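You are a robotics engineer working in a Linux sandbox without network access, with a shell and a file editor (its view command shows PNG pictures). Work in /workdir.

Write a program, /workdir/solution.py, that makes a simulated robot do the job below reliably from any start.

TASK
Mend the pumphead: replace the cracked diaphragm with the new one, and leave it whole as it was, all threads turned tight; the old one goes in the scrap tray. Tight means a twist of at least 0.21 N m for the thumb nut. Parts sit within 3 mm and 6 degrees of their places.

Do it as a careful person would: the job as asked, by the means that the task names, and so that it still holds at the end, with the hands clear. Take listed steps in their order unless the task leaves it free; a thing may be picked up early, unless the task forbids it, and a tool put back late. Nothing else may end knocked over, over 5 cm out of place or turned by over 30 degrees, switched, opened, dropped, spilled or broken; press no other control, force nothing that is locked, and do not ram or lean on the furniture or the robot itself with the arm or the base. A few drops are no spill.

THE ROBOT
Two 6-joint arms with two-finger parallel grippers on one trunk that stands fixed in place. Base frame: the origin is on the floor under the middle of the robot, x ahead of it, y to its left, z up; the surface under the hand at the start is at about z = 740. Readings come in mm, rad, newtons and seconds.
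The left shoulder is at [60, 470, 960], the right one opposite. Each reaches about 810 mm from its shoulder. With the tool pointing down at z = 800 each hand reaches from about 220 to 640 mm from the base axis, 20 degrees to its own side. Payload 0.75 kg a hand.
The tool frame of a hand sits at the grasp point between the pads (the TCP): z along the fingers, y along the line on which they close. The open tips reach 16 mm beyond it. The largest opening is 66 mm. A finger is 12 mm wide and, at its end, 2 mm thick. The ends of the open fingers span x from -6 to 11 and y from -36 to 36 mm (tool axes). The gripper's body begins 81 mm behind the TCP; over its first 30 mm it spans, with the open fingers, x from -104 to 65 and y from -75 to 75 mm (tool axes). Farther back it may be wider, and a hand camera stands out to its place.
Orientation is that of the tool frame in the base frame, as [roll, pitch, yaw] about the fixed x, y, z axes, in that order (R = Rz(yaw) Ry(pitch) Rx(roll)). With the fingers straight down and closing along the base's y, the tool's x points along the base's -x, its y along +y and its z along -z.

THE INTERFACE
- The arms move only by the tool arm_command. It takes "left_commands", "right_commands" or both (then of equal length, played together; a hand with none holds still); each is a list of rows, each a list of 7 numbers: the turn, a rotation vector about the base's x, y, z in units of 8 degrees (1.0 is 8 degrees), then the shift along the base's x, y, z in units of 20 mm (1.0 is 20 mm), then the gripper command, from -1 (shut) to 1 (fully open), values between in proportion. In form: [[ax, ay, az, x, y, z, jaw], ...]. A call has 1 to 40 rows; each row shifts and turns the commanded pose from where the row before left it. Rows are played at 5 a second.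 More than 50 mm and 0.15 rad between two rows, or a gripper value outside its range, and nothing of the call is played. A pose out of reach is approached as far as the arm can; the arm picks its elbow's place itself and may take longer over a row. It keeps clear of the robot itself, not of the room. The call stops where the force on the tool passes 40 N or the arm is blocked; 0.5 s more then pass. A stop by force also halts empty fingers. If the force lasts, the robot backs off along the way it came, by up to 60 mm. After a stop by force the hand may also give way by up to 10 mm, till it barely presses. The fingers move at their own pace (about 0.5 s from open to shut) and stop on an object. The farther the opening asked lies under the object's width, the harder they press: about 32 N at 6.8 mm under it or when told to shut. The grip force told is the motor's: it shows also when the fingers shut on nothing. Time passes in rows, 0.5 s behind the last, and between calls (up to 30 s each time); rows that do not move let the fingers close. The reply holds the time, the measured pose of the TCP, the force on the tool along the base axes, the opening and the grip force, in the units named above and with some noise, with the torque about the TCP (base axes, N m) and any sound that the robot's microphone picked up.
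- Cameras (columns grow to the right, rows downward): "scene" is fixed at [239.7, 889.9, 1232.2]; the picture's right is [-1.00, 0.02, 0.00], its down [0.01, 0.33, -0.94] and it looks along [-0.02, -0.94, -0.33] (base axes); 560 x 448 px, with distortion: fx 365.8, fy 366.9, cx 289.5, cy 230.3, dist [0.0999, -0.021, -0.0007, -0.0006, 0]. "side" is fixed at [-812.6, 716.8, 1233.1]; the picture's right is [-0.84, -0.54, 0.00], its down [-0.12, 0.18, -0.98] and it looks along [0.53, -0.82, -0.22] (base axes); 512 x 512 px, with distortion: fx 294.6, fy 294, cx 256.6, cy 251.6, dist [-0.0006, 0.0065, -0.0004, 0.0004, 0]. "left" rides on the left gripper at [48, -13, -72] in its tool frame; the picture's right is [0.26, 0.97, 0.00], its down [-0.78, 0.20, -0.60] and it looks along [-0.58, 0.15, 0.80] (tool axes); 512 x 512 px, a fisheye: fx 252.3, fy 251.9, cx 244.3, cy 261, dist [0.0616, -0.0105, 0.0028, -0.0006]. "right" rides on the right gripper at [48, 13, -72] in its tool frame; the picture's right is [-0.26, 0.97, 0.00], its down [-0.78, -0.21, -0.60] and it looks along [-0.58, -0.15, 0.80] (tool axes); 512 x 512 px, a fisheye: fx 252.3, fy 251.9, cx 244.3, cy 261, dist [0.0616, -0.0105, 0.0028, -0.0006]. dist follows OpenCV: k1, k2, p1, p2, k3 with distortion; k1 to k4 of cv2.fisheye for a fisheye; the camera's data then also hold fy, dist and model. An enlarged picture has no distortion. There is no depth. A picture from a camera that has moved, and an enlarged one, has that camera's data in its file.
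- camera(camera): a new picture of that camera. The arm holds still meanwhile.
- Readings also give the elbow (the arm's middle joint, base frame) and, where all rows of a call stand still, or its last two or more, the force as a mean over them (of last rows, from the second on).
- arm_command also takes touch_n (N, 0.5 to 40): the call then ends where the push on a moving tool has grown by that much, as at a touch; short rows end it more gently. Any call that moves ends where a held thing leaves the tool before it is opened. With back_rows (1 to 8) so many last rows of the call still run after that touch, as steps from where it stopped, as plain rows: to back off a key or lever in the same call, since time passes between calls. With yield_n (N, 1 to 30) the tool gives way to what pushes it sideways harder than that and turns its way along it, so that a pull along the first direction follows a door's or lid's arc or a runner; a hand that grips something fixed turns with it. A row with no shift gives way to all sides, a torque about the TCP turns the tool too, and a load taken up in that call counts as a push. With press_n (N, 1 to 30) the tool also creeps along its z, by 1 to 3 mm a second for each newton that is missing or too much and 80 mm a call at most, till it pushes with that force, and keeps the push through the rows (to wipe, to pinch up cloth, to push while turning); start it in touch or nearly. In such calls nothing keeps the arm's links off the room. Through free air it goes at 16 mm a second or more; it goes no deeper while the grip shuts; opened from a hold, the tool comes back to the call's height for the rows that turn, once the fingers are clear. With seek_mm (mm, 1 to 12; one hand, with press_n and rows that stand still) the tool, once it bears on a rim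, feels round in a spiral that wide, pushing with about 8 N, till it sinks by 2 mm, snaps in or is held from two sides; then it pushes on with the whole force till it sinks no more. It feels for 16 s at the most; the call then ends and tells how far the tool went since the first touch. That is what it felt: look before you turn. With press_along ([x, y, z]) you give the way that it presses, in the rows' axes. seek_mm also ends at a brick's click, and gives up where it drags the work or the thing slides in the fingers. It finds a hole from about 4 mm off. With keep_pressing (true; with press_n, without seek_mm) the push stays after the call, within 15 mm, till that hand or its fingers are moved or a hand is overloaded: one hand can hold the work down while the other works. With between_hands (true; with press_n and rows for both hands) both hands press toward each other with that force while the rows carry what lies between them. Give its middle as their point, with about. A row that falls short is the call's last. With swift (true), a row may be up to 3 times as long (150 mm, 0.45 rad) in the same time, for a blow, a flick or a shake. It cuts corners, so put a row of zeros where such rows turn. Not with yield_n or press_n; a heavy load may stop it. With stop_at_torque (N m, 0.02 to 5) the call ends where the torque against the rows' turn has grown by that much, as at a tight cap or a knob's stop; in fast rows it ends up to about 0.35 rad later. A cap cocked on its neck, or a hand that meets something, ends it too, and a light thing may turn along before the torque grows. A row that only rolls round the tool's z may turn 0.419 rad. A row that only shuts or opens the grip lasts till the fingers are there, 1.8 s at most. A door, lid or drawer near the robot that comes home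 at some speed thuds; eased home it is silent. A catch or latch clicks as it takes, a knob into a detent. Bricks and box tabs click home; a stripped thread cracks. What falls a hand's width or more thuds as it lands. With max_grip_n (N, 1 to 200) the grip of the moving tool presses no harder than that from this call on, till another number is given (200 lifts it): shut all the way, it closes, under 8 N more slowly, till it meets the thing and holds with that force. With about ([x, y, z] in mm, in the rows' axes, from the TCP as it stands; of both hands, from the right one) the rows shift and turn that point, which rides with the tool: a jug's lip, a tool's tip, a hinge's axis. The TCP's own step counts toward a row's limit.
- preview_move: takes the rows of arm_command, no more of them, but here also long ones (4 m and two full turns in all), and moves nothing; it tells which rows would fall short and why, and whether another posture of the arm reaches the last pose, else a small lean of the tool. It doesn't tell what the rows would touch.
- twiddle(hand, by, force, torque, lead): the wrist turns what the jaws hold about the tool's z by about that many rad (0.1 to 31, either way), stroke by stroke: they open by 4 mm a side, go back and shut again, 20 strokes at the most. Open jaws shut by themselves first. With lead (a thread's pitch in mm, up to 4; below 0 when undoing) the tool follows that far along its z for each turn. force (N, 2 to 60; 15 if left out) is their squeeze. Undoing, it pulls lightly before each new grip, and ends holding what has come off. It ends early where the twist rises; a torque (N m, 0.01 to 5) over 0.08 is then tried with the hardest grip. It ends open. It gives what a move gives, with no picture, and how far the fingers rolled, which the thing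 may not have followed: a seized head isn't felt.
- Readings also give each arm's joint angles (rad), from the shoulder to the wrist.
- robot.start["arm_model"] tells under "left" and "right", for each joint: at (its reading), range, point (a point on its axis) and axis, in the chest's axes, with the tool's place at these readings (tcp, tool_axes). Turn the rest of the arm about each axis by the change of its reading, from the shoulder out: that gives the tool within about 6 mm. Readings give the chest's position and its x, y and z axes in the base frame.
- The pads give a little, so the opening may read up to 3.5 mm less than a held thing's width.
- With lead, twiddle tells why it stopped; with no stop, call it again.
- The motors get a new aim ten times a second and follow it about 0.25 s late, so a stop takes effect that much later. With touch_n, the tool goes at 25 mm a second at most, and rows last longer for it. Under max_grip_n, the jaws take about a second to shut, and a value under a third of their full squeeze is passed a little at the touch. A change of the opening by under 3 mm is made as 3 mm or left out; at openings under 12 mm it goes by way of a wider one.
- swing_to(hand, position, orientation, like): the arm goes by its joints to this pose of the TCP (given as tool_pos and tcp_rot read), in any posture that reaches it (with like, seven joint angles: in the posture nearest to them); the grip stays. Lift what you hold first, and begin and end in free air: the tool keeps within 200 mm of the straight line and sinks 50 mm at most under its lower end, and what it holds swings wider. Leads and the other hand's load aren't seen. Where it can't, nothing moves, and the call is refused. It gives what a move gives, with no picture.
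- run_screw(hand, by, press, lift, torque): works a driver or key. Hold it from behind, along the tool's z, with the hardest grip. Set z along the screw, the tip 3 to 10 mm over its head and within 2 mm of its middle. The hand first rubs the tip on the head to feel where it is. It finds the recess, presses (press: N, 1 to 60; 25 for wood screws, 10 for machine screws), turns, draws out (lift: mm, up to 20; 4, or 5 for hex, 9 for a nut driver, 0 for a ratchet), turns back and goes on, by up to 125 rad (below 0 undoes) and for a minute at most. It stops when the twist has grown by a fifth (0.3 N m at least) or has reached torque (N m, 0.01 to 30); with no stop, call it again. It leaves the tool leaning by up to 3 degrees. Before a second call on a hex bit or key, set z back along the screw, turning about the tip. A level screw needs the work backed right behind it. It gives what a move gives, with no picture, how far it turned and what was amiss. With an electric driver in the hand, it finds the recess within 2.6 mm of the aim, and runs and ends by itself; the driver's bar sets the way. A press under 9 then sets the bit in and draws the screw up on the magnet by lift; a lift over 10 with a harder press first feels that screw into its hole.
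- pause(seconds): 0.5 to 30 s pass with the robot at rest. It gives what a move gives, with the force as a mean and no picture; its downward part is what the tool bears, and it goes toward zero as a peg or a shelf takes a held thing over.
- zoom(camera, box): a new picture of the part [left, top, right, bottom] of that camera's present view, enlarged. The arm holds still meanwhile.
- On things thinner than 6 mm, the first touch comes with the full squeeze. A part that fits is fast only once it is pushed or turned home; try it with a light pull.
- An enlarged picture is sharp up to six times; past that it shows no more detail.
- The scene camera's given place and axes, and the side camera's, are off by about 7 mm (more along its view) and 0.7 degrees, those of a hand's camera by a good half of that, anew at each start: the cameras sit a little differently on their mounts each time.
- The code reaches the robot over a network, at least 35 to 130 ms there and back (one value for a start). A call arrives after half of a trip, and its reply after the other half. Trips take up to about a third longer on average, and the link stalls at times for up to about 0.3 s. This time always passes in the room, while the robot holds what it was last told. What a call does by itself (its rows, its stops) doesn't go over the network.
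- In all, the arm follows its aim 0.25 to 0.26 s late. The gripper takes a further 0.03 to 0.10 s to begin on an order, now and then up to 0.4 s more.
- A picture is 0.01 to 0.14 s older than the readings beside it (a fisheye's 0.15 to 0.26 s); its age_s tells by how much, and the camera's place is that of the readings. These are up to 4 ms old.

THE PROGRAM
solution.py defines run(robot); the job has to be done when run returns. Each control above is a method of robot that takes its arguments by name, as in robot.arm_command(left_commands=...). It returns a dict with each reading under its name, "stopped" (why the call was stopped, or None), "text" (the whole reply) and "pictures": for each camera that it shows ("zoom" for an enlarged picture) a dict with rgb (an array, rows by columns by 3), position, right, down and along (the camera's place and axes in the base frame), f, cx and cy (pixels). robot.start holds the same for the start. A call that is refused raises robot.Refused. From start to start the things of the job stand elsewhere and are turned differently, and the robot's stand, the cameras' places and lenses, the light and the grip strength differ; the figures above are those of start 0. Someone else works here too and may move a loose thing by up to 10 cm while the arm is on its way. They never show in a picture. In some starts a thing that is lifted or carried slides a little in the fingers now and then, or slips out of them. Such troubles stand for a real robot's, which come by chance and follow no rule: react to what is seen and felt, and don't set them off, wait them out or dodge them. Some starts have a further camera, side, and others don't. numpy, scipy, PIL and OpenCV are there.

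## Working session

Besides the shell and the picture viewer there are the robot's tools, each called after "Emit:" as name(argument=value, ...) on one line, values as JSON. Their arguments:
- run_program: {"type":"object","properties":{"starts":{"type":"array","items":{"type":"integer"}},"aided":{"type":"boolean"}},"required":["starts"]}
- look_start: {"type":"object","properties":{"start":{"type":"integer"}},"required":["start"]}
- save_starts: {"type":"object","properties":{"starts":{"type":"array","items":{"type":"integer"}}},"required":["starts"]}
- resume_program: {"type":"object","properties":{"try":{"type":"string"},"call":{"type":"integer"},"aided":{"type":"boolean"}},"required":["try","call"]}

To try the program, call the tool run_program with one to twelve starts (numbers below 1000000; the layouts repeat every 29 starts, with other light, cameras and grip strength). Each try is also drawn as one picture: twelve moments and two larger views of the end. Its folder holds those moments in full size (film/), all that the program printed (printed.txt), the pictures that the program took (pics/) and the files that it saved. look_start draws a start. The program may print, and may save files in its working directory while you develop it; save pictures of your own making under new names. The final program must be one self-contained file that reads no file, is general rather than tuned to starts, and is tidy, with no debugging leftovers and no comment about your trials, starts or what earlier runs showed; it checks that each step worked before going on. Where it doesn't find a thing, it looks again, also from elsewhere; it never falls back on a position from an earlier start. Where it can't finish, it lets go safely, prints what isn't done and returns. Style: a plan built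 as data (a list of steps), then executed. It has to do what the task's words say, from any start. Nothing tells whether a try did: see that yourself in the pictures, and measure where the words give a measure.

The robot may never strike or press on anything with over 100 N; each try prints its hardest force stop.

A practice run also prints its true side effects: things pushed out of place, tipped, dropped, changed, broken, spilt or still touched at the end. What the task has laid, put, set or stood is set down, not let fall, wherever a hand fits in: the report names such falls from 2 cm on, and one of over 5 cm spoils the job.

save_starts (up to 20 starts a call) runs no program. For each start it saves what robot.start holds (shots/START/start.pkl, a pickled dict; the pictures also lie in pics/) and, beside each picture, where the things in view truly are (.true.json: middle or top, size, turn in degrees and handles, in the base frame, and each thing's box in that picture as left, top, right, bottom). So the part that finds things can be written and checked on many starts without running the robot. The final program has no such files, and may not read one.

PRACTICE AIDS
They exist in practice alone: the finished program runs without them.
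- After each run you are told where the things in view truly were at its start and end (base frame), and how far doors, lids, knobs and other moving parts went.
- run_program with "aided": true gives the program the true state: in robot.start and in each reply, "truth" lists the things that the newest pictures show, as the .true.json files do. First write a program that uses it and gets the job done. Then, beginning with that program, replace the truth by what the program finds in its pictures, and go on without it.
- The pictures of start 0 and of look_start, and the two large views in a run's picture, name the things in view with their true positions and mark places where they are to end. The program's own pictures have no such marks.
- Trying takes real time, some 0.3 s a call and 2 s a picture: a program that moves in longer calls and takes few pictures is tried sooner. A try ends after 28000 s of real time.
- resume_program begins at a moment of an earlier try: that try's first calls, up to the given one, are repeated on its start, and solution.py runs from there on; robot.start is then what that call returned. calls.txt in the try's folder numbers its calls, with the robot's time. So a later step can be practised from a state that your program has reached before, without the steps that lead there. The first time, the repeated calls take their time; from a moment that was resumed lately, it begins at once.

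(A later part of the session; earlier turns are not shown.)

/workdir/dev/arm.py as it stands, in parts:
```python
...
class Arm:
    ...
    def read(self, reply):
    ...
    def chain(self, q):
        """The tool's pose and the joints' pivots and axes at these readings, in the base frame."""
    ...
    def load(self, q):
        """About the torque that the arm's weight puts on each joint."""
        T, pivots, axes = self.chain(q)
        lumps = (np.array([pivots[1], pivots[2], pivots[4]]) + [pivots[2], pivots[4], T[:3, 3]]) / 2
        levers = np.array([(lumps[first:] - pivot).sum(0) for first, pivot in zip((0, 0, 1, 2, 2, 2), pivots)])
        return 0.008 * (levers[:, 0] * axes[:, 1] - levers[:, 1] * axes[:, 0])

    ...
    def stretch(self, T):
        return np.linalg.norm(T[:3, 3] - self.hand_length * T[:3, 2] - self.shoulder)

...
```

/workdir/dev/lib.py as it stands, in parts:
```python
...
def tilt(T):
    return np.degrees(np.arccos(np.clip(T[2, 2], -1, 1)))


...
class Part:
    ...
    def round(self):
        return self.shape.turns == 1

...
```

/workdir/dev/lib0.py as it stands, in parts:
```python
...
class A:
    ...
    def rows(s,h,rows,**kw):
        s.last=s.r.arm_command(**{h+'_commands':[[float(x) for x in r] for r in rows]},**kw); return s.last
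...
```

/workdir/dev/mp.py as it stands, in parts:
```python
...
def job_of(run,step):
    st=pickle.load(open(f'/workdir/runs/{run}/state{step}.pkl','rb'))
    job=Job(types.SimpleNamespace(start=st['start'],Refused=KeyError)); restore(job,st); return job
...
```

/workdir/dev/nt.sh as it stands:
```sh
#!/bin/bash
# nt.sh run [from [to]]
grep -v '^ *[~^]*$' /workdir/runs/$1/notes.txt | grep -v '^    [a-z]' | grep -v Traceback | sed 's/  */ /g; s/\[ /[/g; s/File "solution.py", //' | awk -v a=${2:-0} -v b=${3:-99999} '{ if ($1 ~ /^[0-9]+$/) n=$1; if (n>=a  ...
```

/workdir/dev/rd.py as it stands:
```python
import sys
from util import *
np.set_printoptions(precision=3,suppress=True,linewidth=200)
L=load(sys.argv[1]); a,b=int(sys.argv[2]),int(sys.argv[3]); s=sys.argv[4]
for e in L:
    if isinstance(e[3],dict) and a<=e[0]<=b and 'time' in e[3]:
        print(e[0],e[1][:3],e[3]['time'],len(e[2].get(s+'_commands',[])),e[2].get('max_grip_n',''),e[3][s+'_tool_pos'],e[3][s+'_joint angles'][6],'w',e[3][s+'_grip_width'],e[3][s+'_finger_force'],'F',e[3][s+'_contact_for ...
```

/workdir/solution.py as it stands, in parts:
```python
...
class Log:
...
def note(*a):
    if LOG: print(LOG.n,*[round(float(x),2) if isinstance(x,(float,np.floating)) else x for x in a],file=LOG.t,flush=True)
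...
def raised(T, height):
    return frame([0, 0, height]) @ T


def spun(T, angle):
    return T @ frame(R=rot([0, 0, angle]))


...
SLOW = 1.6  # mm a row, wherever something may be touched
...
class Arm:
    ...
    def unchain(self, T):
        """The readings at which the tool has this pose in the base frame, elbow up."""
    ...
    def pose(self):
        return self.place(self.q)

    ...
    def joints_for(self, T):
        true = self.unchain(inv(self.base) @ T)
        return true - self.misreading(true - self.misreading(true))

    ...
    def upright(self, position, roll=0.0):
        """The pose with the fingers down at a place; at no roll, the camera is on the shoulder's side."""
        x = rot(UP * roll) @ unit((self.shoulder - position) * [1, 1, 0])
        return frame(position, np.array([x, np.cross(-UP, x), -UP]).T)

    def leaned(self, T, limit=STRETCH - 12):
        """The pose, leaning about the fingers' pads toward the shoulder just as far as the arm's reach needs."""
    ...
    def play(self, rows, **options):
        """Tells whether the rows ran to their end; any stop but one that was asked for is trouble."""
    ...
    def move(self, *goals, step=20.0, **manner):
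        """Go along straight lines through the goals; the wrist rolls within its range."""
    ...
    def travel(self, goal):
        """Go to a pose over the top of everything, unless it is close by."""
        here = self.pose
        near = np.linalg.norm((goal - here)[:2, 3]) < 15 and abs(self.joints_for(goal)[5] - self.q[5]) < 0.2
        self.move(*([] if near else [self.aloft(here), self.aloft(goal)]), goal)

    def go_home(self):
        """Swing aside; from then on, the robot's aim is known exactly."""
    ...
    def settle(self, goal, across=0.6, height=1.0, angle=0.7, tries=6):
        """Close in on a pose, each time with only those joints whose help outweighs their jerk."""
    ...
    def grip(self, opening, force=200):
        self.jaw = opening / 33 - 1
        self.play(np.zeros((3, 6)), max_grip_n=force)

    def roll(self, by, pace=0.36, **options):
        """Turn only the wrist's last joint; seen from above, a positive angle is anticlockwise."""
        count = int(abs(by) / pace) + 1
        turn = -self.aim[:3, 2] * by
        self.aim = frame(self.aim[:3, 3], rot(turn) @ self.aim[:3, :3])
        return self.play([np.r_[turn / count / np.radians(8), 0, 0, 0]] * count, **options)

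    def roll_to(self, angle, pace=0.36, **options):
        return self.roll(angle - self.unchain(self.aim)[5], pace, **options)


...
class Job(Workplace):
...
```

```bash
cd /workdir/dev; W=170 ./nt.sh 024_start7 160 277 | sed 's/\[-109 -188 8\].*//' ; echo; W=170 ./nt.sh 024_start7 550 600| sed 's/\[-109 -188 8\].*//'; echo;  W=170 ./nt.sh 024_start7 735 800| sed 's/\[-109 -188 8\].*//'
```

```text
160 sight motor-side nut 0.82 73 [-108.82 -189.41 -1.4 ] 0.51 true [0 39 138] y-90 t0 
160 === STEP 3 unscrew outer nut 376 22
164 sight outer nut 0.89 72 [0.02 38.75 130.13] 0.13 true [0 39 138] y-90 t0 
167 sight outer nut 0.78 67 [-0.21 38.87 130.12] 0.13 true [0 39 138] y-90 t0 
176 sight outer nut 0.65 56 [-0.25 38.95 130.13] 0.03 true [0 39 138] y-90 t0 
182 sight outer nut 0.72 64 [-0.14 39.09 130.89] 0.14 true [0 39 140] y-138 t0 
188 sight outer nut 0.7 63 [0.07 39.27 132.71] 0.04 true [0 39 141] y-170 t0 
194 sight outer nut 0.72 65 [-0.17 38.83 133.19] 0.08 true [0 39 142] y160 t0 
203 sight outer nut 0.56 50 [-0.03 38.97 134.66] 0.12 true [0 39 143] y130 t0 
213 sight outer nut 0.85 52 [0.41 39.17 136.33] 0.05 true [0 39 144] y100 t0 
217 sight outer nut 0.88 57 [0.38 39.23 136.49] 0.12 true [0 39 144] y100 t0 
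217 pull 3.53 0.16 [1.2, 1.2, -2.1]
222 sight outer nut 0.77 68 [0.05 39.43 136.33] 0.12 true [0 39 144] y100 t0 
232 sight outer nut 0.83 52 [0.02 38.91 137.26] 0.05 true [0 39 145] y68 t0 
236 sight outer nut 0.89 54 [0.05 38.86 137.77] 0.04 true [0 39 145] y69 t0 
236 pull 1.08 0.51 [-3.2, -3.4, -11.6]
241 sight outer nut 0.74 64 [0.37 39.29 137.64] 0.17 true [0 39 145] y69 t0 
251 sight outer nut 0.59 43 [-2.8 39.17 136.67] 0.17 true [0 40 149] y37 t4 
254 sight outer nut 0.53 39 [-3.74 38.83 147.17] 0.08 true [0 40 162] y37 t5 
254 pull 12.85 10.49 [-6.5, -6.3, -0.9]
259 held outer nut 0.41 0.45 31 at [-3.88 39.08 170.04] 3.65 true [0 40 185] y38 t7 
259 spot outer nut right 0.14 [-110. -270. 0. 0. 0. 105.01]
263 held outer nut 0.24 0.38 23 at [-111.81 -270.41 50.01] 0.28 true [-116 -271 65] y-153 t6 
267 held outer nut 0.38 0.39 28 at [-110.1 -270.39 17.9 ] 0.15 true [-114 -271 33] y-153 t6 
270 held outer nut 0.37 0.44 32 at [-110.83 -270.15 5.73] 0.09 true [-114 -270 21] y-153 t6 
271 down 1.5 [-108.49 -269.69 -1.42] [3.8, 1.6, -1.7]
272 down 4 [-110.53 -269.98 -4.62] [-2.0, 0.4, -1.8]
273 down 6.5 [-109.96 -269.92 -6.2 ] [1.3, 0.4, 0.2]
277 sight outer nut 0.84 72 [-114.1 -270.82 -1.94] 0.38 true [-114 -270 8] y-153 t0 
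277 === STEP 4 lift off head cover 627 26
277 choose head cover 9.24 ('right', np.float64(14.0), np.float64(0.9570370938803682))

550 sight head cover 0.82 120 [0.6 0.27 113.86] 0.4 true [0 0 122] y-90 t0
550 === STEP 10 screw on outer nut 1092 35
550 choose outer nut 0.16 ('right', np.float64(3.1945284701301985e-06), np.float64(-0.07788876529396743))
554 sight outer nut 0.86 78 [-114.15 -270.89 -1.84] 0.88 true [-114 -270 8] y-153 t0 
557 sight outer nut 0.89 81 [-114.48 -271.04 -1.01] 1.23 true [-114 -270 8] y-153 t0 
566 held outer nut 0.83 0.86 57 [-0.1 0.19 0.35 0.19 0.02 -0. ] at [-112.52 -270.74 13.71] 1.2 true [-112 -270 23] y-152 t0 
571 held outer nut 0.89 0.92 61 at [-2.59 39.07 143.73] 6.66 true [-3 38 152] y37 t6 
572 over tip [0.02 -0.55 7.03]
575 held outer nut 0.09 0.77 48 [0.03 2.43 0.17 -3.04 -0.02 -0. ] at [0.2 39.46 138.04] 3.83 true [0 39 146] y39 t0 
575 stand [0. -0. 0.] [3. 0.29 0.54] [6.9, 6.6, 1.9]
579 held outer nut 0.89 0.89 56 at [-2.02 37.52 148.23] 4.38 true [-3 37 156] y39 t0 
580 over tip [2.42 0.91 10.27]
583 held outer nut 0.84 0.89 56 at [-3.03 38.73 148.62] 4.15 true [-4 38 157] y39 t0 
584 over tip [0.73 -0.8 11.01]
587 held outer nut 0.05 0.76 47 [0.03 0.99 -0.46 -7.85 -0.03 0. ] at [-1.61 38.91 138.59] 4.78 true [-1 39 147] y43 t5 
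587 stand [0. -0. 0.] [1.19 -0.27 1.09] [5.1, 3.1, 2.1]
591 held outer nut 0.72 0.72 47 at [-2.54 38.34 145.07] 4.83 true [-2 39 153] y43 t5 
 line 1581, in carry_out
 line 1512, in screw_on
 line 1474, in stand_on_stud
 line 554, in require
<run_path>.Trouble: the outer nut sits badly in the fingers
594 spot outer nut right 2.66 [-110. -20. 0. -0. -0. -135.01]
597 held outer nut 0.7 0.71 47 at [-111.08 -19.05 49.57] 0.27 true [-111 -18 59] y-28 t1 

737 spot outer nut right 3.27 [-110. -20. 0. -0. -0. -135.01]
740 held outer nut 0.68 0.71 46 at [-111.44 -19.88 48.01] 0.33 true [-112 -19 57] y-87 t0 
744 held outer nut 0.65 0.85 55 [-0.12 -0.42 -0.54 1.19 -0.06 -0. ] at [-110.13 -20.78 16.26] 1.15 true [-110 -20 26] y-87 t0 
747 held outer nut 0.82 0.8 52 at [-110.56 -20.39 6.16] 0.13 true [-110 -19 15] y-87 t1 
748 down 1.5 [-108.84 -18.61 -0.62] [2.9, 3.7, -1.1]
749 down 4 [-108.76 -18.4 -0.77] [-1.1, -0.5, 1.7]
753 sight outer nut 0.88 75 [-108.97 -17.22 -2.8 ] 0.7 true [-109 -17 8] y-88 t0 
761 check pump 0.75 393 [-1.83 1.31 -1.03 0.56 -0.36 0.02]
761 choose outer nut inf None
761 choose outer nut 8.92 ('right', np.float64(8.999999999998886), np.float64(2.10374430095309))
765 sight outer nut 0.86 73 [-109.68 -17.73 -1.85] 0.54 true [-109 -17 8] y-88 t0 
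768 sight outer nut 0.84 72 [-109.42 -17.84 -1.79] 0.35 true [-109 -17 8] y-88 t0 
779 held outer nut 0.66 0.83 55 [-0.06 0.28 1.09 -0.11 -0.02 -0. ] at [-109.17 -17.77 20.88] 0.35 true [-109 -17 30] y-88 t0 
779 spot outer nut right 4.26 [-110. -40. 0. -0. -0. -90.01]
782 held outer nut 0.73 0.81 55 [-0.07 -0.01 0.05 1.93 -0.01 -0. ] at [-111.37 -40.77 50.42] 1.7 true [-111 -40 60] y-87 t0 
786 held outer nut 0.81 0.88 58 at [-108.25 -39.11 16.2 ] 0.25 true [-108 -38 26] y-88 t1 
789 held outer nut 0.74 0.82 54 [0.12 0.18 0.36 -1.29 0.04 -0. ] at [-109.77 -41.73 4.37] 1.4 true [-110 -41 13] y-87 t2 
790 down 1.5 [-107.61 -41.11 -0.63] [-0.3, -1.4, -0.1]
791 down 4 [-106.79 -39.44 -0.59] [2.0, 0.3, 0.2]
795 sight outer nut 0.86 74 [-107.41 -38.73 -1.98] 0.39 true [-107 -39 8] y-88 t0 
795 choose outer nut inf None
795 choose outer nut 9.56 ('right', np.float64(18.000000000000522), np.float64(-0.06758558100735174))
799 sight outer nut 0.98 90 [-106.1 -39.3 -1.84] 0.78 true [-107 -39 8] y-88 t0 
```

```bash
cd /workdir/dev; grep -n "=== STEP" ../runs/024_start9/notes.txt | cut -c1-60 | tr '\n' ';'; cat ../runs/024_start9/printed.txt | cut -c1-200; W=150 ./nt.sh 024_start9 150 330 | sed -E 's/(t[0-9]+) \[.*/\1/' | grep -v "^ line" | head -60
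```

```text
1:0 === STEP 0 look over bench 0 1;38:59 === STEP 1 share out free room 139 17;49:59 === STEP 2 unscrew motor-side nut 142 18;73:158 === STEP 3 unscrew outer nut 366 20;157:384 === STEP 4 lift off head cover 768 32;170:428 === STEP 5 lift off valve plate 845 33;182:465 === STEP 6 scrap cracked diaphragm 915 35;195:511 === STEP 7 put in new diaphragm 985 37;214:564 === STEP 8 put back valve plate 1073 39;262:661 === STEP 9 put back head cover 1251 42;284:720 === STEP 10 screw on outer nut 1348 43;391:1051 === STEP 11 screw on motor-side nut 1886 56;422:1175 === STEP 12 take away hands 2136 59;Trouble while trying to unscrew the outer nut: stopped in row 8 (left hand): the held thing left the tool; the commanded pose is now the measured one.
Trouble while trying to unscrew the outer nut: stopped in row 14 (left hand): the held thing left the tool; the commanded pose is now the measured one.
Trouble while trying to unscrew the outer nut: the outer nut is not where it was.
Trouble while trying to screw on the outer nut: stopped in row 4 (left hand): the force on the tool passed its limit at 40 N (the readings are from after the stop); the commanded pose is now the measu
Trouble while trying to screw on the outer nut: stopped in row 6 (left hand): the held thing left the tool; the commanded pose is now the measured one.
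Trouble while trying to screw on the outer nut: stopped in row 1 (left hand): the held thing left the tool; the commanded pose is now the measured one.
DONE
150 held motor-side nut 0.87 0.88 59 at [-107.95 -247.99 6.13] 0.16 true [0 39 138] y-90 t0
153 down 1.5 [-109.64 -249.38 0.18] [-0.9, -1.7, 7.4]
154 down 4 [-109.13 -249.16 -0.55] [-4.7, -3.1, 12.9]
158 sight motor-side nut 0.98 87 [-108.35 -248.32 -0.62] 1.13 true [0 39 138] y-90 t0
158 === STEP 3 unscrew outer nut 366 20
165 sight outer nut 0.56 49 [0.24 38.71 129.28] 0.06 true [0 39 138] y-90 t0
168 sight outer nut 0.63 56 [0.99 38.37 131.02] 0.04 true [0 39 138] y-90 t0
178 sight outer nut 0.85 71 [0.5 38.79 129.74] 0.22 true [0 39 138] y-90 t0
189 sight outer nut 0.77 65 [0.83 38.49 131.23] 0.09 true [0 39 140] y-130 t0
197 sight outer nut 0.85 74 [0.47 38.65 132.19] 0.16 true [0 39 141] y-174 t0
209 sight outer nut 0.84 73 [0.24 38.68 133.33] 0.15 true [0 39 142] y148 t0
219 sight outer nut 0.83 71 [0.54 38.69 134.63] 0.16 true [0 39 143] y106 t0
229 sight outer nut 0.87 52 [0.35 38.79 135.3 ] 0.2 true [0 39 144] y66 t0
233 sight outer nut 0.8 48 [0.02 38.9 135.67] 0.13 true [0 39 144] y66 t0
233 pull 1.81 0.37 [-3.5, 3.8, -9.9]
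238 sight outer nut 0.85 74 [0.67 38.83 135.34] 0.15 true [0 39 144] y66 t0
248 sight outer nut 0.89 58 [0.63 38.58 136.57] 0.23 true [0 39 145] y28 t0
252 sight outer nut 0.93 66 [1.09 37.9 137.19] 0.15 true [0 39 145] y35 t0
252 pull 12.21 0.62 [5.4, -7.1, 5.5]
257 sight outer nut 0.66 56 [0.76 38.48 136.82] 0.07 true [0 39 145] y35 t0
266 sight outer nut 0.88 59 [1.08 38.09 142.98] 0.17 true [0 38 152] y-3 t2
270 sight outer nut 0.74 50 [-0.97 38.99 143.72] 0.19 true [-1 39 152] y-2 t3
270 pull -0.22 0.74 [-0.8, 0.9, -4.1]
275 sight outer nut 0.63 54 [1.04 38.42 138.16] 0.21 true [0 39 146] y-3 t0
282 >> arm_command {} stopped in row 8 (left hand): the held thing left the tool; the commanded pose is now the measured one []
<run_path>.Trouble: stopped in row 8 (left hand): the held thing left the tool; the commanded pose is now the measured one
292 check pump 0.68 428 [0.65 0.81 -1.34 0.46 0.1 0.11]
298 sight outer nut 0.65 55 [0.29 38.61 136.46] 0.02 true [0 39 146] y-68 t0
301 sight outer nut 0.63 56 [0.42 38.72 137.45] 0.08 true [0 39 146] y-68 t0
305 sight outer nut 0.85 74 [0.75 38.63 137.69] 0.08 true [0 39 146] y-68 t0
313 >> arm_command {} stopped in row 14 (left hand): the held thing left the tool; the commanded pose is now the measured one []
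<run_path>.Trouble: stopped in row 14 (left hand): the held thing left the tool; the commanded pose is now the measured one
322 check pump 0.73 446 [1.58 1.1 -1.07 0.61 0.15 -0.36]
328 sight outer nut 0.66 57 [1.26 38.85 137.3 ] 0.05 true [1 39 146] y91 t0
```

```bash
cd /workdir/dev; cat mp.py | head -30; cat util.py; python3 rd.py 024_start9 248 283 left | cut -c1-170
```

```text
import sys,pickle,types
from util import *
import lib
from lib import *
def job_of(run,step):
    st=pickle.load(open(f'/workdir/runs/{run}/state{step}.pkl','rb'))
    job=Job(types.SimpleNamespace(start=st['start'],Refused=KeyError)); restore(job,st); return job
def draw(job,extra=()):
    im=np.dstack([job.bare*150+40]*3).astype(np.uint8); im[job.heights>0]=(40,40,110)
    for a,c in zip(job.arms,((255,120,0),(0,160,255))):
        r=np.linalg.norm(GRID-a.shoulder[:2],axis=2); im[np.abs(r-592)<1.5]=c
    x=apply(inv(job.arms[0].base),np.insert(GRID,2,0,axis=2))[...,0]; im[np.abs(x-188)<1.3]=(255,0,255)
    for p in job.parts.values():
        if p.place is not None: im[cell(apply(p.place,np.insert(p.footprint(),2,11,axis=1)))]=(255,0,0)
    for p,T in extra: im[cell(apply(T,np.insert(p.footprint(),2,11,axis=1)))]=(0,140,0)
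    return im[::-1,::-1][70:290]
if __name__=='__main__':
    tile([draw(job_of(*a.split(':'))) for a in sys.argv[1:]],2,720)
import pickle,cv2,numpy as np,glob
from PIL import Image
def load(run):
    run=sorted(glob.glob(f'/workdir/runs/{run}'))[-1]
    f=open(glob.glob(run+'/**/log.pkl',recursive=True)[0],'rb'); L=[]
    while True:
        try: e=pickle.load(f)
        except Exception: break
        if isinstance(e[3],dict):
            for p in e[3].get('pictures',{}).values(): p['rgb']=cv2.imdecode(p.pop('png'),1)
        L.append(e)
    return L
def tile(ims,cols,sz=None,out='/tmp/m.png'):
    ims=[np.clip(i,0,255).astype(np.uint8) for i in ims]
    ims=[i if i.ndim==3 else np.dstack([i]*3) for i in ims]
    if sz: ims=[cv2.resize(i,None,fx=sz/max(i.shape[:2]),fy=sz/max(i.shape[:2]),interpolation=cv2.INTER_AREA if sz<max(i.shape[:2]) else cv2.INTER_CUBIC) for i in ims]
    h=max(i.shape[0] for i in ims); w=max(i.shape[1] for i in ims); rows=-(-len(ims)//cols)
    W=np.zeros((rows*h,cols*w,3),np.uint8)
    for k,i in enumerate(ims): W[k//cols*h:k//cols*h+i.shape[0],k%cols*w:k%cols*w+i.shape[1]]=i
    Image.fromarray(W).save(out)
def looks(run):
    L=load(run); pics={e[0]:list(e[3]['pictures'].values())[0] for e in L if e[1]=='camera'}
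    return L,[(e[0],*e[3],pics[e[0]]) for e in L if e[1]=='look']
249 arm 417.9 6  [429.7, 12.2, 901.9] 2.793 w 29.2 11.9 F [5.6, -6.1, -1.1] [-0.02, 0.12, -0.05]
250 arm 420.3 7  [429.5, 12.6, 913.6] 2.794 w 28.5 11.8 F [6.9, -6.3, 6.0] [0.19, 0.2, -0.05]
251 pau 421.4 0  [429.5, 12.7, 913.6] 2.794 w 28.5 12.3 F [5.4, -7.1, 5.5] [0.16, 0.18, 0.01]
253 arm 424.1 10  [430.1, 10.7, 906.0] 2.794 w 28.5 12.5 F [7.2, -8.6, 5.8] [0.12, 0.07, -0.01]
254 arm 425.4 3 200 [429.9, 11.1, 906.1] 2.794 w 42.6 0.1 F [-4.4, 5.0, -1.3] [-0.15, -0.1, 0.01]
255 arm 429.2 16  [430.0, 11.9, 907.7] -2.791 w 42.6 0.1 F [-4.2, 5.0, -1.3] [-0.06, 0.05, 0.02]
256 pau 430.2 0  [430.1, 11.9, 907.8] -2.793 w 42.6 0.0 F [-4.3, 4.6, -0.7] [-0.1, 0.03, 0.0]
258 arm 431.7 3  [430.1, 11.6, 904.8] -2.805 w 42.6 0.0 F [3.7, -3.6, -0.3] [-0.02, 0.03, -0.01]
259 arm 432.9 3  [429.6, 13.4, 904.4] -2.805 w 42.6 0.0 F [-2.5, 3.2, -2.7] [-0.17, -0.1, 0.0]
260 arm 434.0 3  [429.8, 11.8, 902.3] -2.803 w 42.6 0.1 F [-1.1, 2.8, -1.4] [-0.19, -0.05, 0.01]
261 arm 435.2 3  [430.0, 11.4, 905.5] -2.803 w 42.6 0.0 F [-3.6, 4.1, -1.7] [-0.11, -0.08, -0.01]
262 arm 436.4 3  [429.9, 11.6, 902.5] -2.803 w 42.6 0.1 F [4.9, -4.4, -0.2] [0.05, 0.06, -0.02]
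263 arm 438.4 3 14 [429.7, 11.6, 903.1] -2.803 w 29.2 12.2 F [0.0, 0.5, 0.1] [-0.1, 0.02, -0.04]
264 arm 442.1 16  [430.3, 11.1, 910.0] 2.794 w 29.2 12.0 F [-5.9, 7.5, -2.7] [-0.11, -0.1, 0.0]
265 pau 443.2 0  [430.4, 11.0, 910.4] 2.796 w 29.2 12.2 F [-6.2, 7.9, -2.1] [-0.15, -0.14, -0.01]
267 arm 445.0 6  [428.4, 11.1, 908.8] 2.8 w 29.2 11.9 F [6.3, -8.0, -0.9] [0.09, 0.02, -0.03]
268 arm 447.5 9  [428.6, 11.8, 909.5] 2.8 w 29.2 12.0 F [1.1, -2.3, -3.1] [-0.12, -0.07, 0.03]
269 pau 448.5 0  [428.2, 12.0, 910.2] 2.8 w 29.2 11.8 F [-0.8, 0.9, -4.1] [-0.16, -0.08, 0.0]
271 arm 450.0 4  [428.4, 10.6, 912.2] 2.798 w 29.2 11.7 F [6.2, -7.1, 0.9] [0.17, 0.1, 0.01]
272 arm 451.4 3 200 [428.3, 10.7, 905.4] 2.8 w 43.2 0.1 F [10.0, -10.5, 1.4] [0.08, 0.13, -0.04]
273 arm 455.1 16  [430.1, 9.7, 916.8] -2.796 w 43.2 0.0 F [-7.3, 9.2, -1.9] [-0.13, -0.17, 0.02]
274 pau 456.1 0  [430.1, 9.8, 916.8] -2.796 w 43.2 0.0 F [-7.3, 7.0, -1.9] [-0.11, -0.15, 0.01]
276 arm 457.4 3  [427.4, 13.4, 896.2] -2.806 w 43.2 0.1 F [3.5, -3.5, -1.6] [-0.02, -0.01, -0.01]
277 arm 458.6 3  [429.1, 12.2, 901.7] -2.801 w 43.2 0.1 F [8.4, -10.6, 0.7] [0.13, 0.16, -0.02]
278 arm 459.7 3  [428.9, 11.0, 905.1] -2.798 w 43.2 0.1 F [7.7, -9.4, 0.6] [0.17, 0.08, 0.0]
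279 arm 460.9 3  [428.9, 11.0, 904.8] -2.798 w 43.2 0.0 F [5.8, -8.4, 0.6] [0.06, 0.09, 0.01]
280 arm 462.0 3  [430.0, 12.4, 905.6] -2.803 w 43.2 0.1 F [8.3, -8.9, 1.0] [0.12, 0.12, -0.05]
281 arm 464.0 3 14 [430.0, 11.7, 906.6] -2.801 w 29.4 11.4 F [8.5, -10.4, 2.7] [0.2, 0.15, 0.0]
282 arm 466.9 16  [442.7, 21.4, 913.4] -0.307 w 0.0 25.7 F [-7.5, 7.8, -2.3] [-0.14, -0.06, 0.01]
283 arm 468.5 3 200 [445.6, 23.4, 916.0] -0.307 w 12.0 0.1 F [-6.3, 7.8, -0.8] [-0.07, -0.13, 0.04]
```

```bash
cd /workdir/dev; W=150 ./nt.sh 024_start9 720 1051 | sed -E 's/(t[0-9]+) \[.*/\1/; s/([0-9]\.[0-9])[0-9]+/\1/g; s/outer nut //' | grep -v "^ line" | cut -c1-120
```

```text
720 sight head cover 0.9 167 [1.1 -0.0 113.8] 0.1 true [1 0 122] y-90 t0
720 === STEP 10 screw on 1348 43
720 choose 0.2 ('left', np.float64(4.3e-06), np.float64(-0.1))
726 sight 0.9 89 [-111.1 155.4 -1.9] 0.4 true [-112 156 8] y2 t0
729 sight 0.9 83 [-111.5 155.8 -0.8] 0.2 true [-112 156 8] y2 t0
737 held 0.7 0.8 56 [0.1 -0.0 0.3 -1.5 -0.0 0. ] at [-110.5 154.8 14.4] 1.7 true [-111 155 24] y2 t0
741 held 0.8 0.7 49 at [-0.5 40.1 144.4] 1.0 true [-1 40 154] y172 t2
742 over tip [-0.5 0.7 4.5]
745 held 0.7 0.8 59 [0.0 -0.1 -0.1 -1.4 0. 0. ] at [1.2 39.3 137.8 ] 1.3 true [1 39 147] y171 t0
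745 stand [0. -0. 0.] [0.2 1.2 0.3 ] [-7.2, 7.2, -2.3]
747 >> arm_command {'stop_at_torque': 0.0} stopped in row 4 (left hand): the force on the tool passed its limit at 40 N 
<run_path>.Trouble: stopped in row 4 (left hand): the force on the tool passed its limit at 40 N (the readings are from 
756 check pump 0.6 418 [1.6 0.5 5.9 -0.5 -0.3 -0.3]
761 sight 0.9 85 [1.5 39.1 136.9] 0.0 true [1 39 146] y-178 t0
764 sight 0.8 78 [1.6 38.7 137.6] 0.1 true [1 39 146] y-178 t0
770 sight 0.9 81 [1.8 38.4 137.8 ] 0.1 true [1 39 146] y-178 t0
774 ran 7.8 True 0.0
776 sight 0.8 61 [1.7 38.6 136.8] 0.0 true [1 39 145] y-135 t0
777 >> arm_command {} stopped in row 6 (left hand): the held thing left the tool; the commanded pose is now the measured
<run_path>.Trouble: stopped in row 6 (left hand): the held thing left the tool; the commanded pose is now the measured o
786 check pump 0.6 414 [1.4 1.7 5.0 0.0 -0.3 -0.2]
791 sight 0.9 84 [1.1 39.4 135.7] 0.0 true [1 39 145] y-135 t0
794 sight 0.8 77 [1.4 38.8 136.7] 0.1 true [1 39 145] y-135 t0
803 sight 0.8 67 [1.5 38.7 136.9 ] 0.0 true [1 39 145] y-135 t0
811 ran 6.9 True 0.0
813 sight 0.8 65 [1.2 39.3 134.9] 0.0 true [1 39 144] y-93 t0
817 sight 0.7 37 [2.0 38.7 135.7] 0.0 true [1 39 144] y-94 t0
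817 pull 10.0 0.8 [8.5, -6.9, 6.9]
818 >> arm_command {} stopped in row 1 (left hand): the held thing left the tool; the commanded pose is now the measured
<run_path>.Trouble: stopped in row 1 (left hand): the held thing left the tool; the commanded pose is now the measured o
827 check pump 0.6 433 [1.5 0.8 3.7 -0.3 -0.2 -0.3]
832 sight 0.9 84 [1.3 39.1 135.1] 0.0 true [1 39 144] y-95 t0
835 sight 0.9 81 [1.5 38.7 135.3] 0.0 true [1 39 144] y-95 t0
840 sight 0.8 74 [1.9 38.7 135.7] 0.1 true [1 39 144] y-95 t0
845 ran 5.7 True 0.0
849 sight 0.8 72 [1.9 38.3 134.8] 0.0 true [1 39 143] y-45 t0
851 ran 4.8 True 0.0
855 sight 0.8 75 [1.7 38.6 133.9] 0.2 true [1 39 142] y15 t0
863 ran 3.9 True 0.0
867 sight 0.9 79 [1.8 38.3 132.6] 0.1 true [1 39 141] y53 t0
875 ran 2.6 True 0.0
879 sight 0.8 79 [1.6 38.6 131.0] 0.1 true [1 39 139] y97 t0
883 >> arm_command {'stop_at_torque': 0.0} stopped in row 35 (left hand): the torque grew by the amount asked; the comma
883 ran 1.0 False 0.0
891 sight 0.9 72 [1.2 39.5 130.4] 0.0 true [1 39 138] y164 t0
894 sight 0.9 79 [1.5 39.2 130.1] 0.2 true [1 39 138] y164 t0
898 sight 0.8 72 [1.2 39.5 130.3] 0.0 true [1 39 138] y164 t0
914 tight [0.1 0.1 0.1 0.1 0.1 0.1 0.0 0.0 0.1] 19.7
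918 sight 0.8 73 [1.6 38.9 130.3] 0.1 true [1 39 138] y164 t0
926 >> arm_command {'stop_at_torque': 0.0} stopped in row 5 (left hand): the torque grew by the amount asked; the comman
926 ran 0.3 False -0.0
934 sight 0.8 77 [1.1 39.3 130.2] 0.1 true [1 39 138] y164 t0
937 sight 0.9 78 [1.0 39.3 130.2] 0.2 true [1 39 138] y164 t0
945 sight 0.7 65 [0.8 39.7 130.6] 0.0 true [1 39 138] y164 t0
962 tight [0.0 0.2 0.1 0.1 0.1 0.0 0.1 0.1 0.0 0.0] 15.2
966 sight 0.8 79 [1.7 38.6 130.4] 0.1 true [1 39 138] y164 t0
969 >> arm_command {'stop_at_torque': 0.0} stopped in row 25 (left hand): the torque grew by the amount asked; the comma
969 ran 0.4 False -0.0
977 sight 0.9 77 [1.4 39.4 129.9] 0.1 true [1 39 138] y163 t0
980 sight 0.9 76 [1.5 39.3 130.1] 0.2 true [1 39 138] y163 t0
984 sight 0.8 71 [0.9 39.1 130.8] 0.0 true [1 39 138] y163 t0
997 tight [0.1 0.1 0.1 0.2 0.2 0.1 0.1 0.0 0.0] 5.2
1001 sight 0.8 73 [2.0 38.4 130.7] 0.0 true [1 39 138] y162 t0
1003 >> arm_command {'stop_at_torque': 0.0} stopped in row 2 (left hand): the torque grew by the amount asked; the comma
1003 ran 0.7 False -0.0
1011 sight 0.9 76 [1.4 39.4 130.3] 0.1 true [1 39 138] y160 t0
1014 sight 0.8 73 [1.0 39.7 130.5] 0.0 true [1 39 138] y160 t0
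1018 sight 0.8 66 [1.1 39.5 130.3] 0.1 true [1 39 138] y160 t0
1047 tight [0.1 0.1 0.2 0.2 0.3 0.2 0.2 0.2 0.1 0.1 0.1 0.0 0.1 0.1 0.1 0.1 0.2 0.2 0.2 0.3 0.3 0.3] 48.2
1051 sight 0.8 67 [1.1 39.7 130.8] 0.2 true [1 39 138] y158 t0
1051 === STEP 11 screw on motor-side nut 1886 56
1051 choose motor-side nut 0.0 ('right', np.float64(3.6e-06), np.float64(-0.0))
```

```bash
cd /workdir/dev; cat > t40.py <<'E'
from mp import *
np.set_printoptions(precision=3,suppress=True,linewidth=200)
run=sys.argv[1]; job=job_of(run,4); s=sys.argv[4]; arm=[a for a in job.arms if a.side==s][0]
p=arm.pivots; print(np.linalg.norm(p[2]-p[1]),np.linalg.norm(p[4]-p[2]),arm.hand_length,arm.limits.T, np.degrees(arm.errors[6:12]))
for e in load(run):
    if isinstance(e[3],dict) and int(sys.argv[2])<=e[0]<=int(sys.argv[3]) and 'time' in e[3]:
        arm.read(e[3]); T,piv,_=arm.chain(arm.q); rows=np.array(e[2].get(s+'_commands',[[0]*7]))
        print(e[0],e[1][:3],e[3]['time'],len(rows),arm.q,'read',round(np.linalg.norm(piv[4]-piv[1]),1),'true',round(arm.stretch(arm.pose),1),'lean',round(tilt(-arm.pose),1),rows[:,3:6].sum(0)*20)
E
python3 t40.py 024_start9 253 283 left;python3 t40.py 024_start9 742 748 left
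```

```text
305.8696617842313 299.91937249867675 199.72255756423715 [[-3.054 -1.815  0.035 -3.054 -1.833 -3.054]
 [ 3.054  1.222  3.107  3.054  2.199  3.054]] [ 0.002  0.233  0.059 -5.748 -0.18  -0.208]
253 arm 424.1 10 [0.854 0.988 0.486 0.115 1.628 2.794] read 599.4 true 599.3 lean 1.8 [ 0.176 -0.369 -7.972]
254 arm 425.4 3 [0.854 0.983 0.495 0.115 1.624 2.793] read 599.0 true 598.9 lean 1.8 [0. 0. 0.]
255 arm 429.2 16 [ 0.853  0.985  0.487  0.113  1.633 -2.791] read 599.4 true 599.3 lean 1.7 [0. 0. 0.]
256 pau 430.2 1 [ 0.853  0.986  0.484  0.113  1.634 -2.793] read 599.5 true 599.5 lean 1.7 [0 0 0]
258 arm 431.7 3 [ 0.854  0.996  0.474  0.113  1.639 -2.804] read 600.0 true 599.9 lean 1.4 [-0.083 -0.206  2.128]
259 arm 432.9 3 [ 0.854  0.98   0.507  0.108  1.624 -2.803] read 598.5 true 598.4 lean 1.3 [-0.137  0.024  0.044]
260 arm 434.0 3 [ 0.853  0.992  0.49   0.114  1.628 -2.802] read 599.3 true 599.2 lean 1.3 [-0.074 -0.45  -0.532]
261 arm 435.2 3 [ 0.854  0.99   0.484  0.113  1.632 -2.804] read 599.5 true 599.5 lean 1.6 [0.197 0.18  0.852]
262 arm 436.4 3 [ 0.854  0.991  0.491  0.112  1.627 -2.802] read 599.2 true 599.2 lean 1.4 [-0.216  0.071 -0.84 ]
263 arm 438.4 3 [ 0.854  0.991  0.491  0.112  1.628 -2.802] read 599.2 true 599.2 lean 1.4 [0. 0. 0.]
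264 arm 442.1 16 [0.852 0.991 0.468 0.119 1.643 2.796] read 600.2 true 600.1 lean 1.9 [0. 0. 0.]
265 pau 443.2 1 [0.853 0.991 0.466 0.117 1.644 2.798] read 600.3 true 600.2 lean 1.9 [0 0 0]
267 arm 445.0 6 [0.854 0.976 0.501 0.12  1.625 2.799] read 598.8 true 598.7 lean 1.9 [ 0.177 -0.678 10.786]
268 arm 447.5 9 [0.854 0.963 0.524 0.117 1.611 2.801] read 597.6 true 597.5 lean 2.1 [-0.082  0.142  2.978]
269 pau 448.5 1 [0.854 0.961 0.524 0.117 1.613 2.8  ] read 597.7 true 597.5 lean 2.0 [0 0 0]
271 arm 450.0 4 [0.854 0.968 0.506 0.121 1.621 2.799] read 598.5 true 598.4 lean 2.3 [ 0.193 -0.365 -7.954]
272 arm 451.4 3 [0.854 0.972 0.52  0.123 1.609 2.799] read 597.9 true 597.7 lean 2.0 [0. 0. 0.]
273 arm 455.1 16 [ 0.854  0.974  0.477  0.118  1.634 -2.796] read 599.8 true 599.8 lean 2.8 [0. 0. 0.]
274 pau 456.1 1 [ 0.854  0.974  0.478  0.118  1.634 -2.798] read 599.8 true 599.7 lean 2.7 [0 0 0]
276 arm 457.4 3 [ 0.854  0.985  0.525  0.115  1.613 -2.806] read 597.6 true 597.5 lean 0.6 [-0.606  0.911 -5.503]
277 arm 458.6 3 [ 0.854  0.96   0.555  0.113  1.584 -2.801] read 596.0 true 595.9 lean 2.0 [ 0.385 -0.39   2.163]
278 arm 459.7 3 [ 0.855  0.957  0.55   0.116  1.585 -2.799] read 596.3 true 596.2 lean 2.4 [-0.026 -0.145  0.333]
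279 arm 460.9 3 [ 0.855  0.956  0.552  0.116  1.583 -2.797] read 596.2 true 596.1 lean 2.4 [ 0.407  0.298 -0.39 ]
280 arm 462.0 3 [ 0.855  0.954  0.553  0.105  1.585 -2.803] read 596.2 true 596.1 lean 2.4 [0.37  0.014 0.696]
281 arm 464.0 3 [ 0.856  0.957  0.544  0.106  1.59  -2.801] read 596.7 true 596.5 lean 2.5 [0. 0. 0.]
282 arm 466.9 16 [ 0.829  0.954  0.528  0.104  1.602 -0.306] read 597.5 true 597.2 lean 3.0 [0. 0. 0.]
283 arm 468.5 3 [ 0.824  0.947  0.532  0.103  1.599 -0.309] read 597.3 true 597.0 lean 3.3 [0. 0. 0.]
305.8696617842313 299.91937249867675 199.72255756423715 [[-3.054 -1.815  0.035 -3.054 -1.833 -3.054]
 [ 3.054  1.222  3.107  3.054  2.199  3.054]] [ 0.002  0.233  0.059 -5.748 -0.18  -0.208]
742 arm 1173.0 4 [0.855 0.942 0.567 0.11  1.58  2.799] read 595.4 true 595.3 lean 2.6 [  0.659  -0.654 -12.383]
743 arm 1175.0 7 [0.854 0.971 0.527 0.109 1.604 2.8  ] read 597.5 true 597.4 lean 1.8 [ 0.167 -0.858 -0.803]
744 pau 1176.0 1 [0.853 0.969 0.528 0.11  1.603 2.8  ] read 597.5 true 597.3 lean 1.9 [0 0 0]
746 arm 1177.3 3 [0.854 0.974 0.523 0.11  1.604 2.8  ] read 597.7 true 597.6 lean 1.9 [0. 0. 0.]
747 arm 1178.5 36 [0.855 0.967 0.528 0.107 1.598 2.561] read 597.5 true 597.3 lean 2.3 [0. 0. 0.]
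748 arm 1179.8 3 [0.856 0.974 0.536 0.109 1.59  2.565] read 597.1 true 596.9 lean 2.0 [0. 0. 0.]
```

```bash
cd /workdir/dev; cat mke.sh; cat e10.py; cat > t41.py <<'E'
from mp import *
np.set_printoptions(precision=3,suppress=True,linewidth=200)
for run in sys.argv[1:]:
  job=job_of(run,4); L=load(run)
  for arm in job.arms:
    s=arm.side
    print(run,s,'tcp off axis',np.cross(arm.tool[:3,3]-arm.pivots[5],arm.axes[5]),np.cross(arm.tool[:3,3]-arm.pivots[4],arm.axes[5]),np.cross(arm.tool[:3,2],arm.axes[5]))
    out=[]
    for e in L:
      if isinstance(e[3],dict) and 'time' in e[3]:
        q=arm.q; arm.read(e[3]); rows=np.array(e[2].get(s+'_commands',[[0]*7]))
        if len(rows)>10 and not rows[:,3:6].any() and rows[0,6]>0: out.append(f'{e[0]}:{arm.stretch(arm.pose):.0f}{np.rint((arm.q-q)[:5]*1e3).astype(int)}')
    print(' '.join(' '.join(out[:14]).split()))
E
python3 t41.py 024_start9 024_start7 024_start26 024_start11
```

```text
#!/bin/bash
cd /workdir/dev; cat log.py head.py vis.py things.py arm.py job.py $1 > ../solution.py
def run(robot):
    robot=Log(robot); ORIGIN[0]=np.r_[truth('head cover')[0][0][:2],740]
    job=Job(robot); job.survey()
    def yaw(nut):
        return [y for c,y,t in truth('nut') if abs(c[1]-ORIGIN[0][1]-nut.seat[1,3])<10]
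    def sweep(arm,nut,d,n,lim,tag):
        out=[]
        for k in range(n):
            arm.roll(d); arm.read(robot.pause(seconds=0.5)); out.append(f"{arm.torque:.2f}/{(arm.q-arm.unchain(arm.aim))[5]*1e3:.0f}/{np.degrees(arm.q[5]):.1f}/{yaw(nut)[0]:.0f}")
            if abs(arm.torque)>lim: break
        note('SWEEP',tag,' '.join(out))
    for name in ('outlet nut','inlet nut'):
        nut=job.parts[name]; arm=job.nearest(nut.place); job.reach_nut(arm,nut,0); job.grip_nut(arm,nut,0,200)
        if name=='inlet nut': sweep(arm,nut,-.012,12,.45,'orig tighten')
        sweep(arm,nut,.012,16,9,'orig undo'); sweep(arm,nut,.3,4,9,'run up'); sweep(arm,nut,-.25,4,.15,'run down'); sweep(arm,nut,-.02,120,.34,'tighten')
        sweep(arm,nut,.012,16,9,'undo'); sweep(arm,nut,.3,2,9,'run up')
        job.grip_nut(arm,nut,2,6); arm.roll_to(-2); note('SWEEP light',arm.torque,yaw(nut)); sweep(arm,nut,-.05,6,9,'light slip')
        job.grip_nut(arm,nut,0,200); sweep(arm,nut,.012,12,9,'undo after light'); sweep(arm,nut,-.015,45,.9,'hard')
        sweep(arm,nut,.015,22,9,'undo')
        arm.grip(nut.opening); arm.press(raised(arm.pose,30))
024_start9 left tcp off axis [ 0.047 -0.078 -0.001] [-0.036 -0.138 -0.002] [-0.    -0.001 -0.   ]
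187:599[ -2 8 -38 -1 17] 195:598[ 0 2 23 -2 -13] 207:597[ 0 -2 -24 -2 15] 217:598[ 0 13 -7 -1 3] 236:597[ 1 -2 5 -1 -3] 255:599[ 0 1 -8 -2 9] 273:600[ 0 2 -43 -4 26] 847:598[ 0 1 -4 -1 3] 853:598[ 0 -7 -4 2 7] 865:598[ 1 -4 -34 -1 20] 877:597[ 0 3 12 -4 -6]
024_start9 right tcp off axis [-0.002 -0.007  0.   ] [-0.022 -0.036  0.001] [-0.    -0.001  0.   ]
77:562[-1 0 -1 4 -7] 85:561[ 0 0 -2 1 1] 91:561[0 0 1 2 0] 99:561[ 0 1 3 -2 -7] 111:562[-1 0 -9 -1 4] 125:563[-1 -1 8 2 -8] 1086:563[ 0 1 -19 1 21] 1095:563[ 0 2 -13 1 10] 1104:563[ 0 1 -13 -1 11] 1115:563[ 0 0 -12 -4 7] 1125:563[ 1 1 -13 1 11] 1132:563[ 3 0 -7 -3 4]
024_start7 left tcp off axis [-0.045 -0.06  -0.   ] [ 0.002 -0.118 -0.001] [ 0.    -0.001 -0.   ]

024_start7 right tcp off axis [ 0.05   0.002 -0.001] [ 0.017  0.003 -0.   ] [ 0.    -0.001  0.   ]
78:569[ 0 1 -7 -2 1] 84:569[ 0 1 -3 -1 3] 90:569[ 0 1 -3 0 2] 96:569[ 0 -1 2 0 -4] 112:570[ 0 1 0 -1 -13] 126:571[ 0 0 0 0 -7] 180:597[ 0 1 -6 -1 1] 186:598[ 0 -1 2 1 -5] 192:597[ 0 -2 11 0 -5] 201:596[ -1 -4 30 -3 -23] 220:597[ 0 0 21 1 -28] 239:598[ 0 4 -1 1 -5]
024_start26 left tcp off axis [ 0.022 -0.117 -0.002] [ 0.023 -0.118 -0.002] [ 0.    -0.001 -0.   ]
198:596[ 2 -1 13 -1 -10] 206:597[ 0 13 -8 -1 4] 215:597[0 1 1 1 3] 227:597[ 0 -1 -2 -1 1] 239:598[ 0 -1 2 -2 -5] 252:598[ 0 1 7 -1 -5] 271:597[ 0 -1 8 -1 -8] 621:597[ 0 6 -13 3 8] 664:598[ 0 16 -3 1 -5] 675:598[ 0 9 -31 1 23] 687:599[ 0 3 -14 4 9] 699:597[ 0 -1 1 2 1]
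024_start26 right tcp off axis [ 0.007 -0.078  0.001] [ 0.017 -0.077  0.001] [-0.    -0.001  0.   ]
80:567[ 0 -1 5 1 -6] 86:566[ 0 0 5 0 -7] 98:567[-1 -1 6 0 -5] 110:567[ 0 0 4 0 -3] 125:568[ 0 0 -3 1 -4] 141:568[ 1 2 3 1 -3] 799:569[ 1 1 -9 -1 8] 810:568[ 0 -1 1 -4 -3] 819:569[ 0 -1 -1 -4 8] 827:568[ 0 0 1 -2 -1] 835:567[ 1 -3 -1 -5 2] 843:566[ 0 -2 8 -1 -8]
024_start11 left tcp off axis [-0.002 -0.107 -0.001] [ 0.083 -0.117 -0.002] [ 0.    -0.001 -0.   ]
80:592[ 1 -2 8 -1 -6] 86:592[ 1 -3 23 -1 -19] 94:592[ 0 -3 15 2 -3] 101:593[ 0 -1 -2 1 -4] 107:592[ 0 -3 10 3 -9] 126:593[ 0 -3 7 0 -7] 174:538[ 1 0 2 -2 -6] 184:538[ 0 -1 4 2 -8] 190:538[ 0 -1 1 -1 -2] 196:538[0 0 1 0 1] 202:538[ 0 -1 4 -1 -8] 218:540[ 0 0 -6 -5 3] 544:539[ 1 0 6 -1 -11] 557:539[ 1 1 -2 4 1]
024_start11 right tcp off axis [-0.027 -0.169  0.003] [-0.024 -0.137  0.002] [ 0.    -0.001  0.   ]
```

```bash
cd /workdir/dev; cat > e11.py <<'E'
def run(robot):
    robot=Log(robot)
    job=Job(robot); arm=job.arms[0]; job.arms[1].go_home(); arm.go_home()
    def show(tag): note('X',tag,np.rint((arm.q-arm.unchain(arm.aim))*1e3).astype(int),round(arm.q[5],1),round(arm.pose[2,3],1))
    def spins(tag):
        show(tag)
        for a in (2.8,-2.8):
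            arm.roll_to(a); show(' roll')
        for k in range(8): arm.roll(0.7); show('  seg')
        arm.roll_to(-2.8,stop_at_torque=0.09); show(' sat')
        arm.grip(43); show(' grip')
        arm.play(np.zeros((16,6))); show(' zeros')
    T=arm.leaned(arm.upright([430,10,165],-2.8),598); T=spun(T,arm.joints_for(T)[5]+2.8)
    arm.travel(raised(T,0)) if False else None
    T=arm.leaned(arm.upright([400,30,230],-2.8),598); T=spun(T,arm.joints_for(T)[5]+2.8)
    arm.move(T); spins('fresh')
    print(robot.preview_move(left_commands=[[0,0,0,0,0,0,1]])['text'])
    for k in range(6):
        arm.move(raised(T,-10+k%2*10),step=SLOW); arm.settle(T)
    spins('later')
E
./mke.sh e11.py; cp ../solution.py /tmp/e11_solution.py
```

```text
(no output)
```

Emit:
run_program(starts=[9], aided=true)

```text
start 9: the program ran to its end; ended at 118 s after 71 calls; force stops 0; side effects: none; picture: runs/025_start9/film.png
truly, at the start (base frame, mm): new diaphragm middle [317.0, 71.0, 752.0], turned 125.0 degrees; valve plate middle [432.0, -30.0, 844.0], turned -90.0 degrees; head cover middle [432.0, -30.0, 862.0], turned -90.0 degrees; thumb nut middle [432.0, 9.0, 878.0], turned -90.0 degrees; thumb nut middle [432.0, -69.0, 878.0], turned -90.0 degrees; scrap tray top [442.0, -265.0, 744.0], turned 90.0 degrees; scrap tray middle [442.0, -265.0, 752.0], turned -90.0 degrees; spare pump middle [432.0, -70.0, 810.0], turned -90.0 degrees; cold pack middle [402.0, -440.0, 748.0], turned -95.0 degrees; sample case middle [512.0, -440.0, 749.0], turned -86.0 degrees; spares block middle [432.0, 140.0, 748.0], turned -90.0 degrees; leaflet middle [695.0, -42.0, 873.0], turned -92.0 degrees; blue lead middle [359.0, 323.0, 743.0]; brown mailer left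 inner wall middle [419.0, -556.0, 741.0], turned to 0.0 degrees (shut 90.0, open 0.0); blue plug middle [453.0, 299.0, 746.0], turned 90.0 degrees; brown mailer left wall top middle [419.0, -590.0, 741.0], turned to 0.0 degrees (shut 90.0, open 0.0)
truly, at the end (base frame, mm): new diaphragm middle [317.0, 71.0, 752.0], turned 125.0 degrees; valve plate middle [432.0, -30.0, 844.0], turned -90.0 degrees; head cover middle [432.0, -30.0, 862.0], turned -90.0 degrees; thumb nut middle [432.0, 9.0, 878.0], turned -90.0 degrees; thumb nut middle [432.0, -69.0, 878.0], turned -90.0 degrees; scrap tray top [442.0, -265.0, 744.0], turned 90.0 degrees; spare pump middle [432.0, -70.0, 810.0], turned -90.0 degrees; spares block middle [432.0, 140.0, 748.0], turned -90.0 degrees; cold pack middle [402.0, -440.0, 748.0], turned -95.0 degrees; leaflet middle [695.0, -42.0, 873.0], turned -92.0 degrees; scrap tray middle [442.0, -265.0, 752.0], turned -90.0 degrees; sample case middle [512.0, -440.0, 749.0], turned -86.0 degrees; brown mailer left inner wall middle [419.0, -556.0, 741.0], turned to 0.0 degrees (shut 90.0, open 0.0); brown mailer left wall top middle [419.0, -590.0, 741.0], turned to 0.0 degrees (shut 90.0, open 0.0); blue plug middle [453.0, 299.0, 746.0], turned 90.0 degrees; brown mailer left front ear middle [330.0, -634.0, 741.0], turned to -0.0 degrees (shut 90.0, open 0.0)
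truly, parts that move: brown mailer left inner wall turns from 90 (shut) to 0 (open) degrees: 0 at the start, 0 to 0 on the way, 0 at the end; brown mailer left wall top turns from 90 (shut) to 0 (open) degrees: 0 at the start, 0 to 0 on the way, 0 at the end; brown mailer left front ear turns from 90 (shut) to 0 (open) degrees: -0 at the start, -0 to -0 on the way, -0 at the end; brown mailer left outer wall turns from 90 (shut) to 0 (open) degrees: -0 at the start, -0 to -0 on the way, -0 at the end; brown mailer left back ear turns from 90 (shut) to 0 (open) degrees: 0 at the start, 0 to 0 on the way, 0 at the end
every row is in reach
```

```bash
cd /workdir/dev; ./nt.sh 025_start9 | cut -c1-80
```

```text
4 X fresh [-3 26 5 -2 4 -4] -2.8 229.1
5 X roll [-1 26 9 0 2 -7] 2.8 227.8
6 X roll [0 22 10 1 0 3] -2.8 229.8
7 X seg [0 19 -5 0 8 -7] -2.1 236.0
8 X seg [0 18 -7 1 9 -11] -1.4 237.0
9 X seg [0 16 -3 1 6 -7] -0.7 237.0
10 X seg [0 21 -1 1 6 -7] -0.0 233.6
11 X seg [0 21 0 1 4 -7] 0.7 233.1
12 X seg [1 22 18 3 -8 -5] 1.4 227.1
13 X seg [0 23 11 2 0 -6] 2.1 229.0
14 X seg [0 19 5 1 0 -8] 2.8 233.0
15 X sat [0 25 4 2 4 2] -2.8 230.1
16 X grip [0 21 10 -4 -1 -1] -2.8 230.2
17 X zeros [0 23 5 -4 2 -1] -2.8 230.7
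18 >> preview_move {} None ['every row is in reach']
58 X later [1 25 5 2 0 -3] -2.8 230.3
59 X roll [1 31 4 -1 5 -6] 2.8 227.2
60 X roll [1 32 3 0 2 1] -2.8 226.9
61 X seg [1 26 27 -1 -11 -11] -2.1 222.7
62 X seg [1 25 24 0 -10 -6] -1.4 224.7
63 X seg [0 22 12 4 -2 -10] -0.7 229.7
64 X seg [0 19 -3 2 6 -11] -0.0 235.7
65 X seg [1 23 -12 1 12 -8] 0.7 236.2
66 X seg [0 20 3 2 2 -10] 1.4 233.3
67 X seg [0 22 14 1 -7 -11] 2.1 229.0
68 X seg [0 24 -10 1 10 -13] 2.8 234.7
69 X sat [1 23 4 1 6 1] -2.8 231.4
70 X grip [0 21 1 1 6 1] -2.8 233.7
71 X zeros [0 22 -3 1 8 1] -2.8 234.0
```

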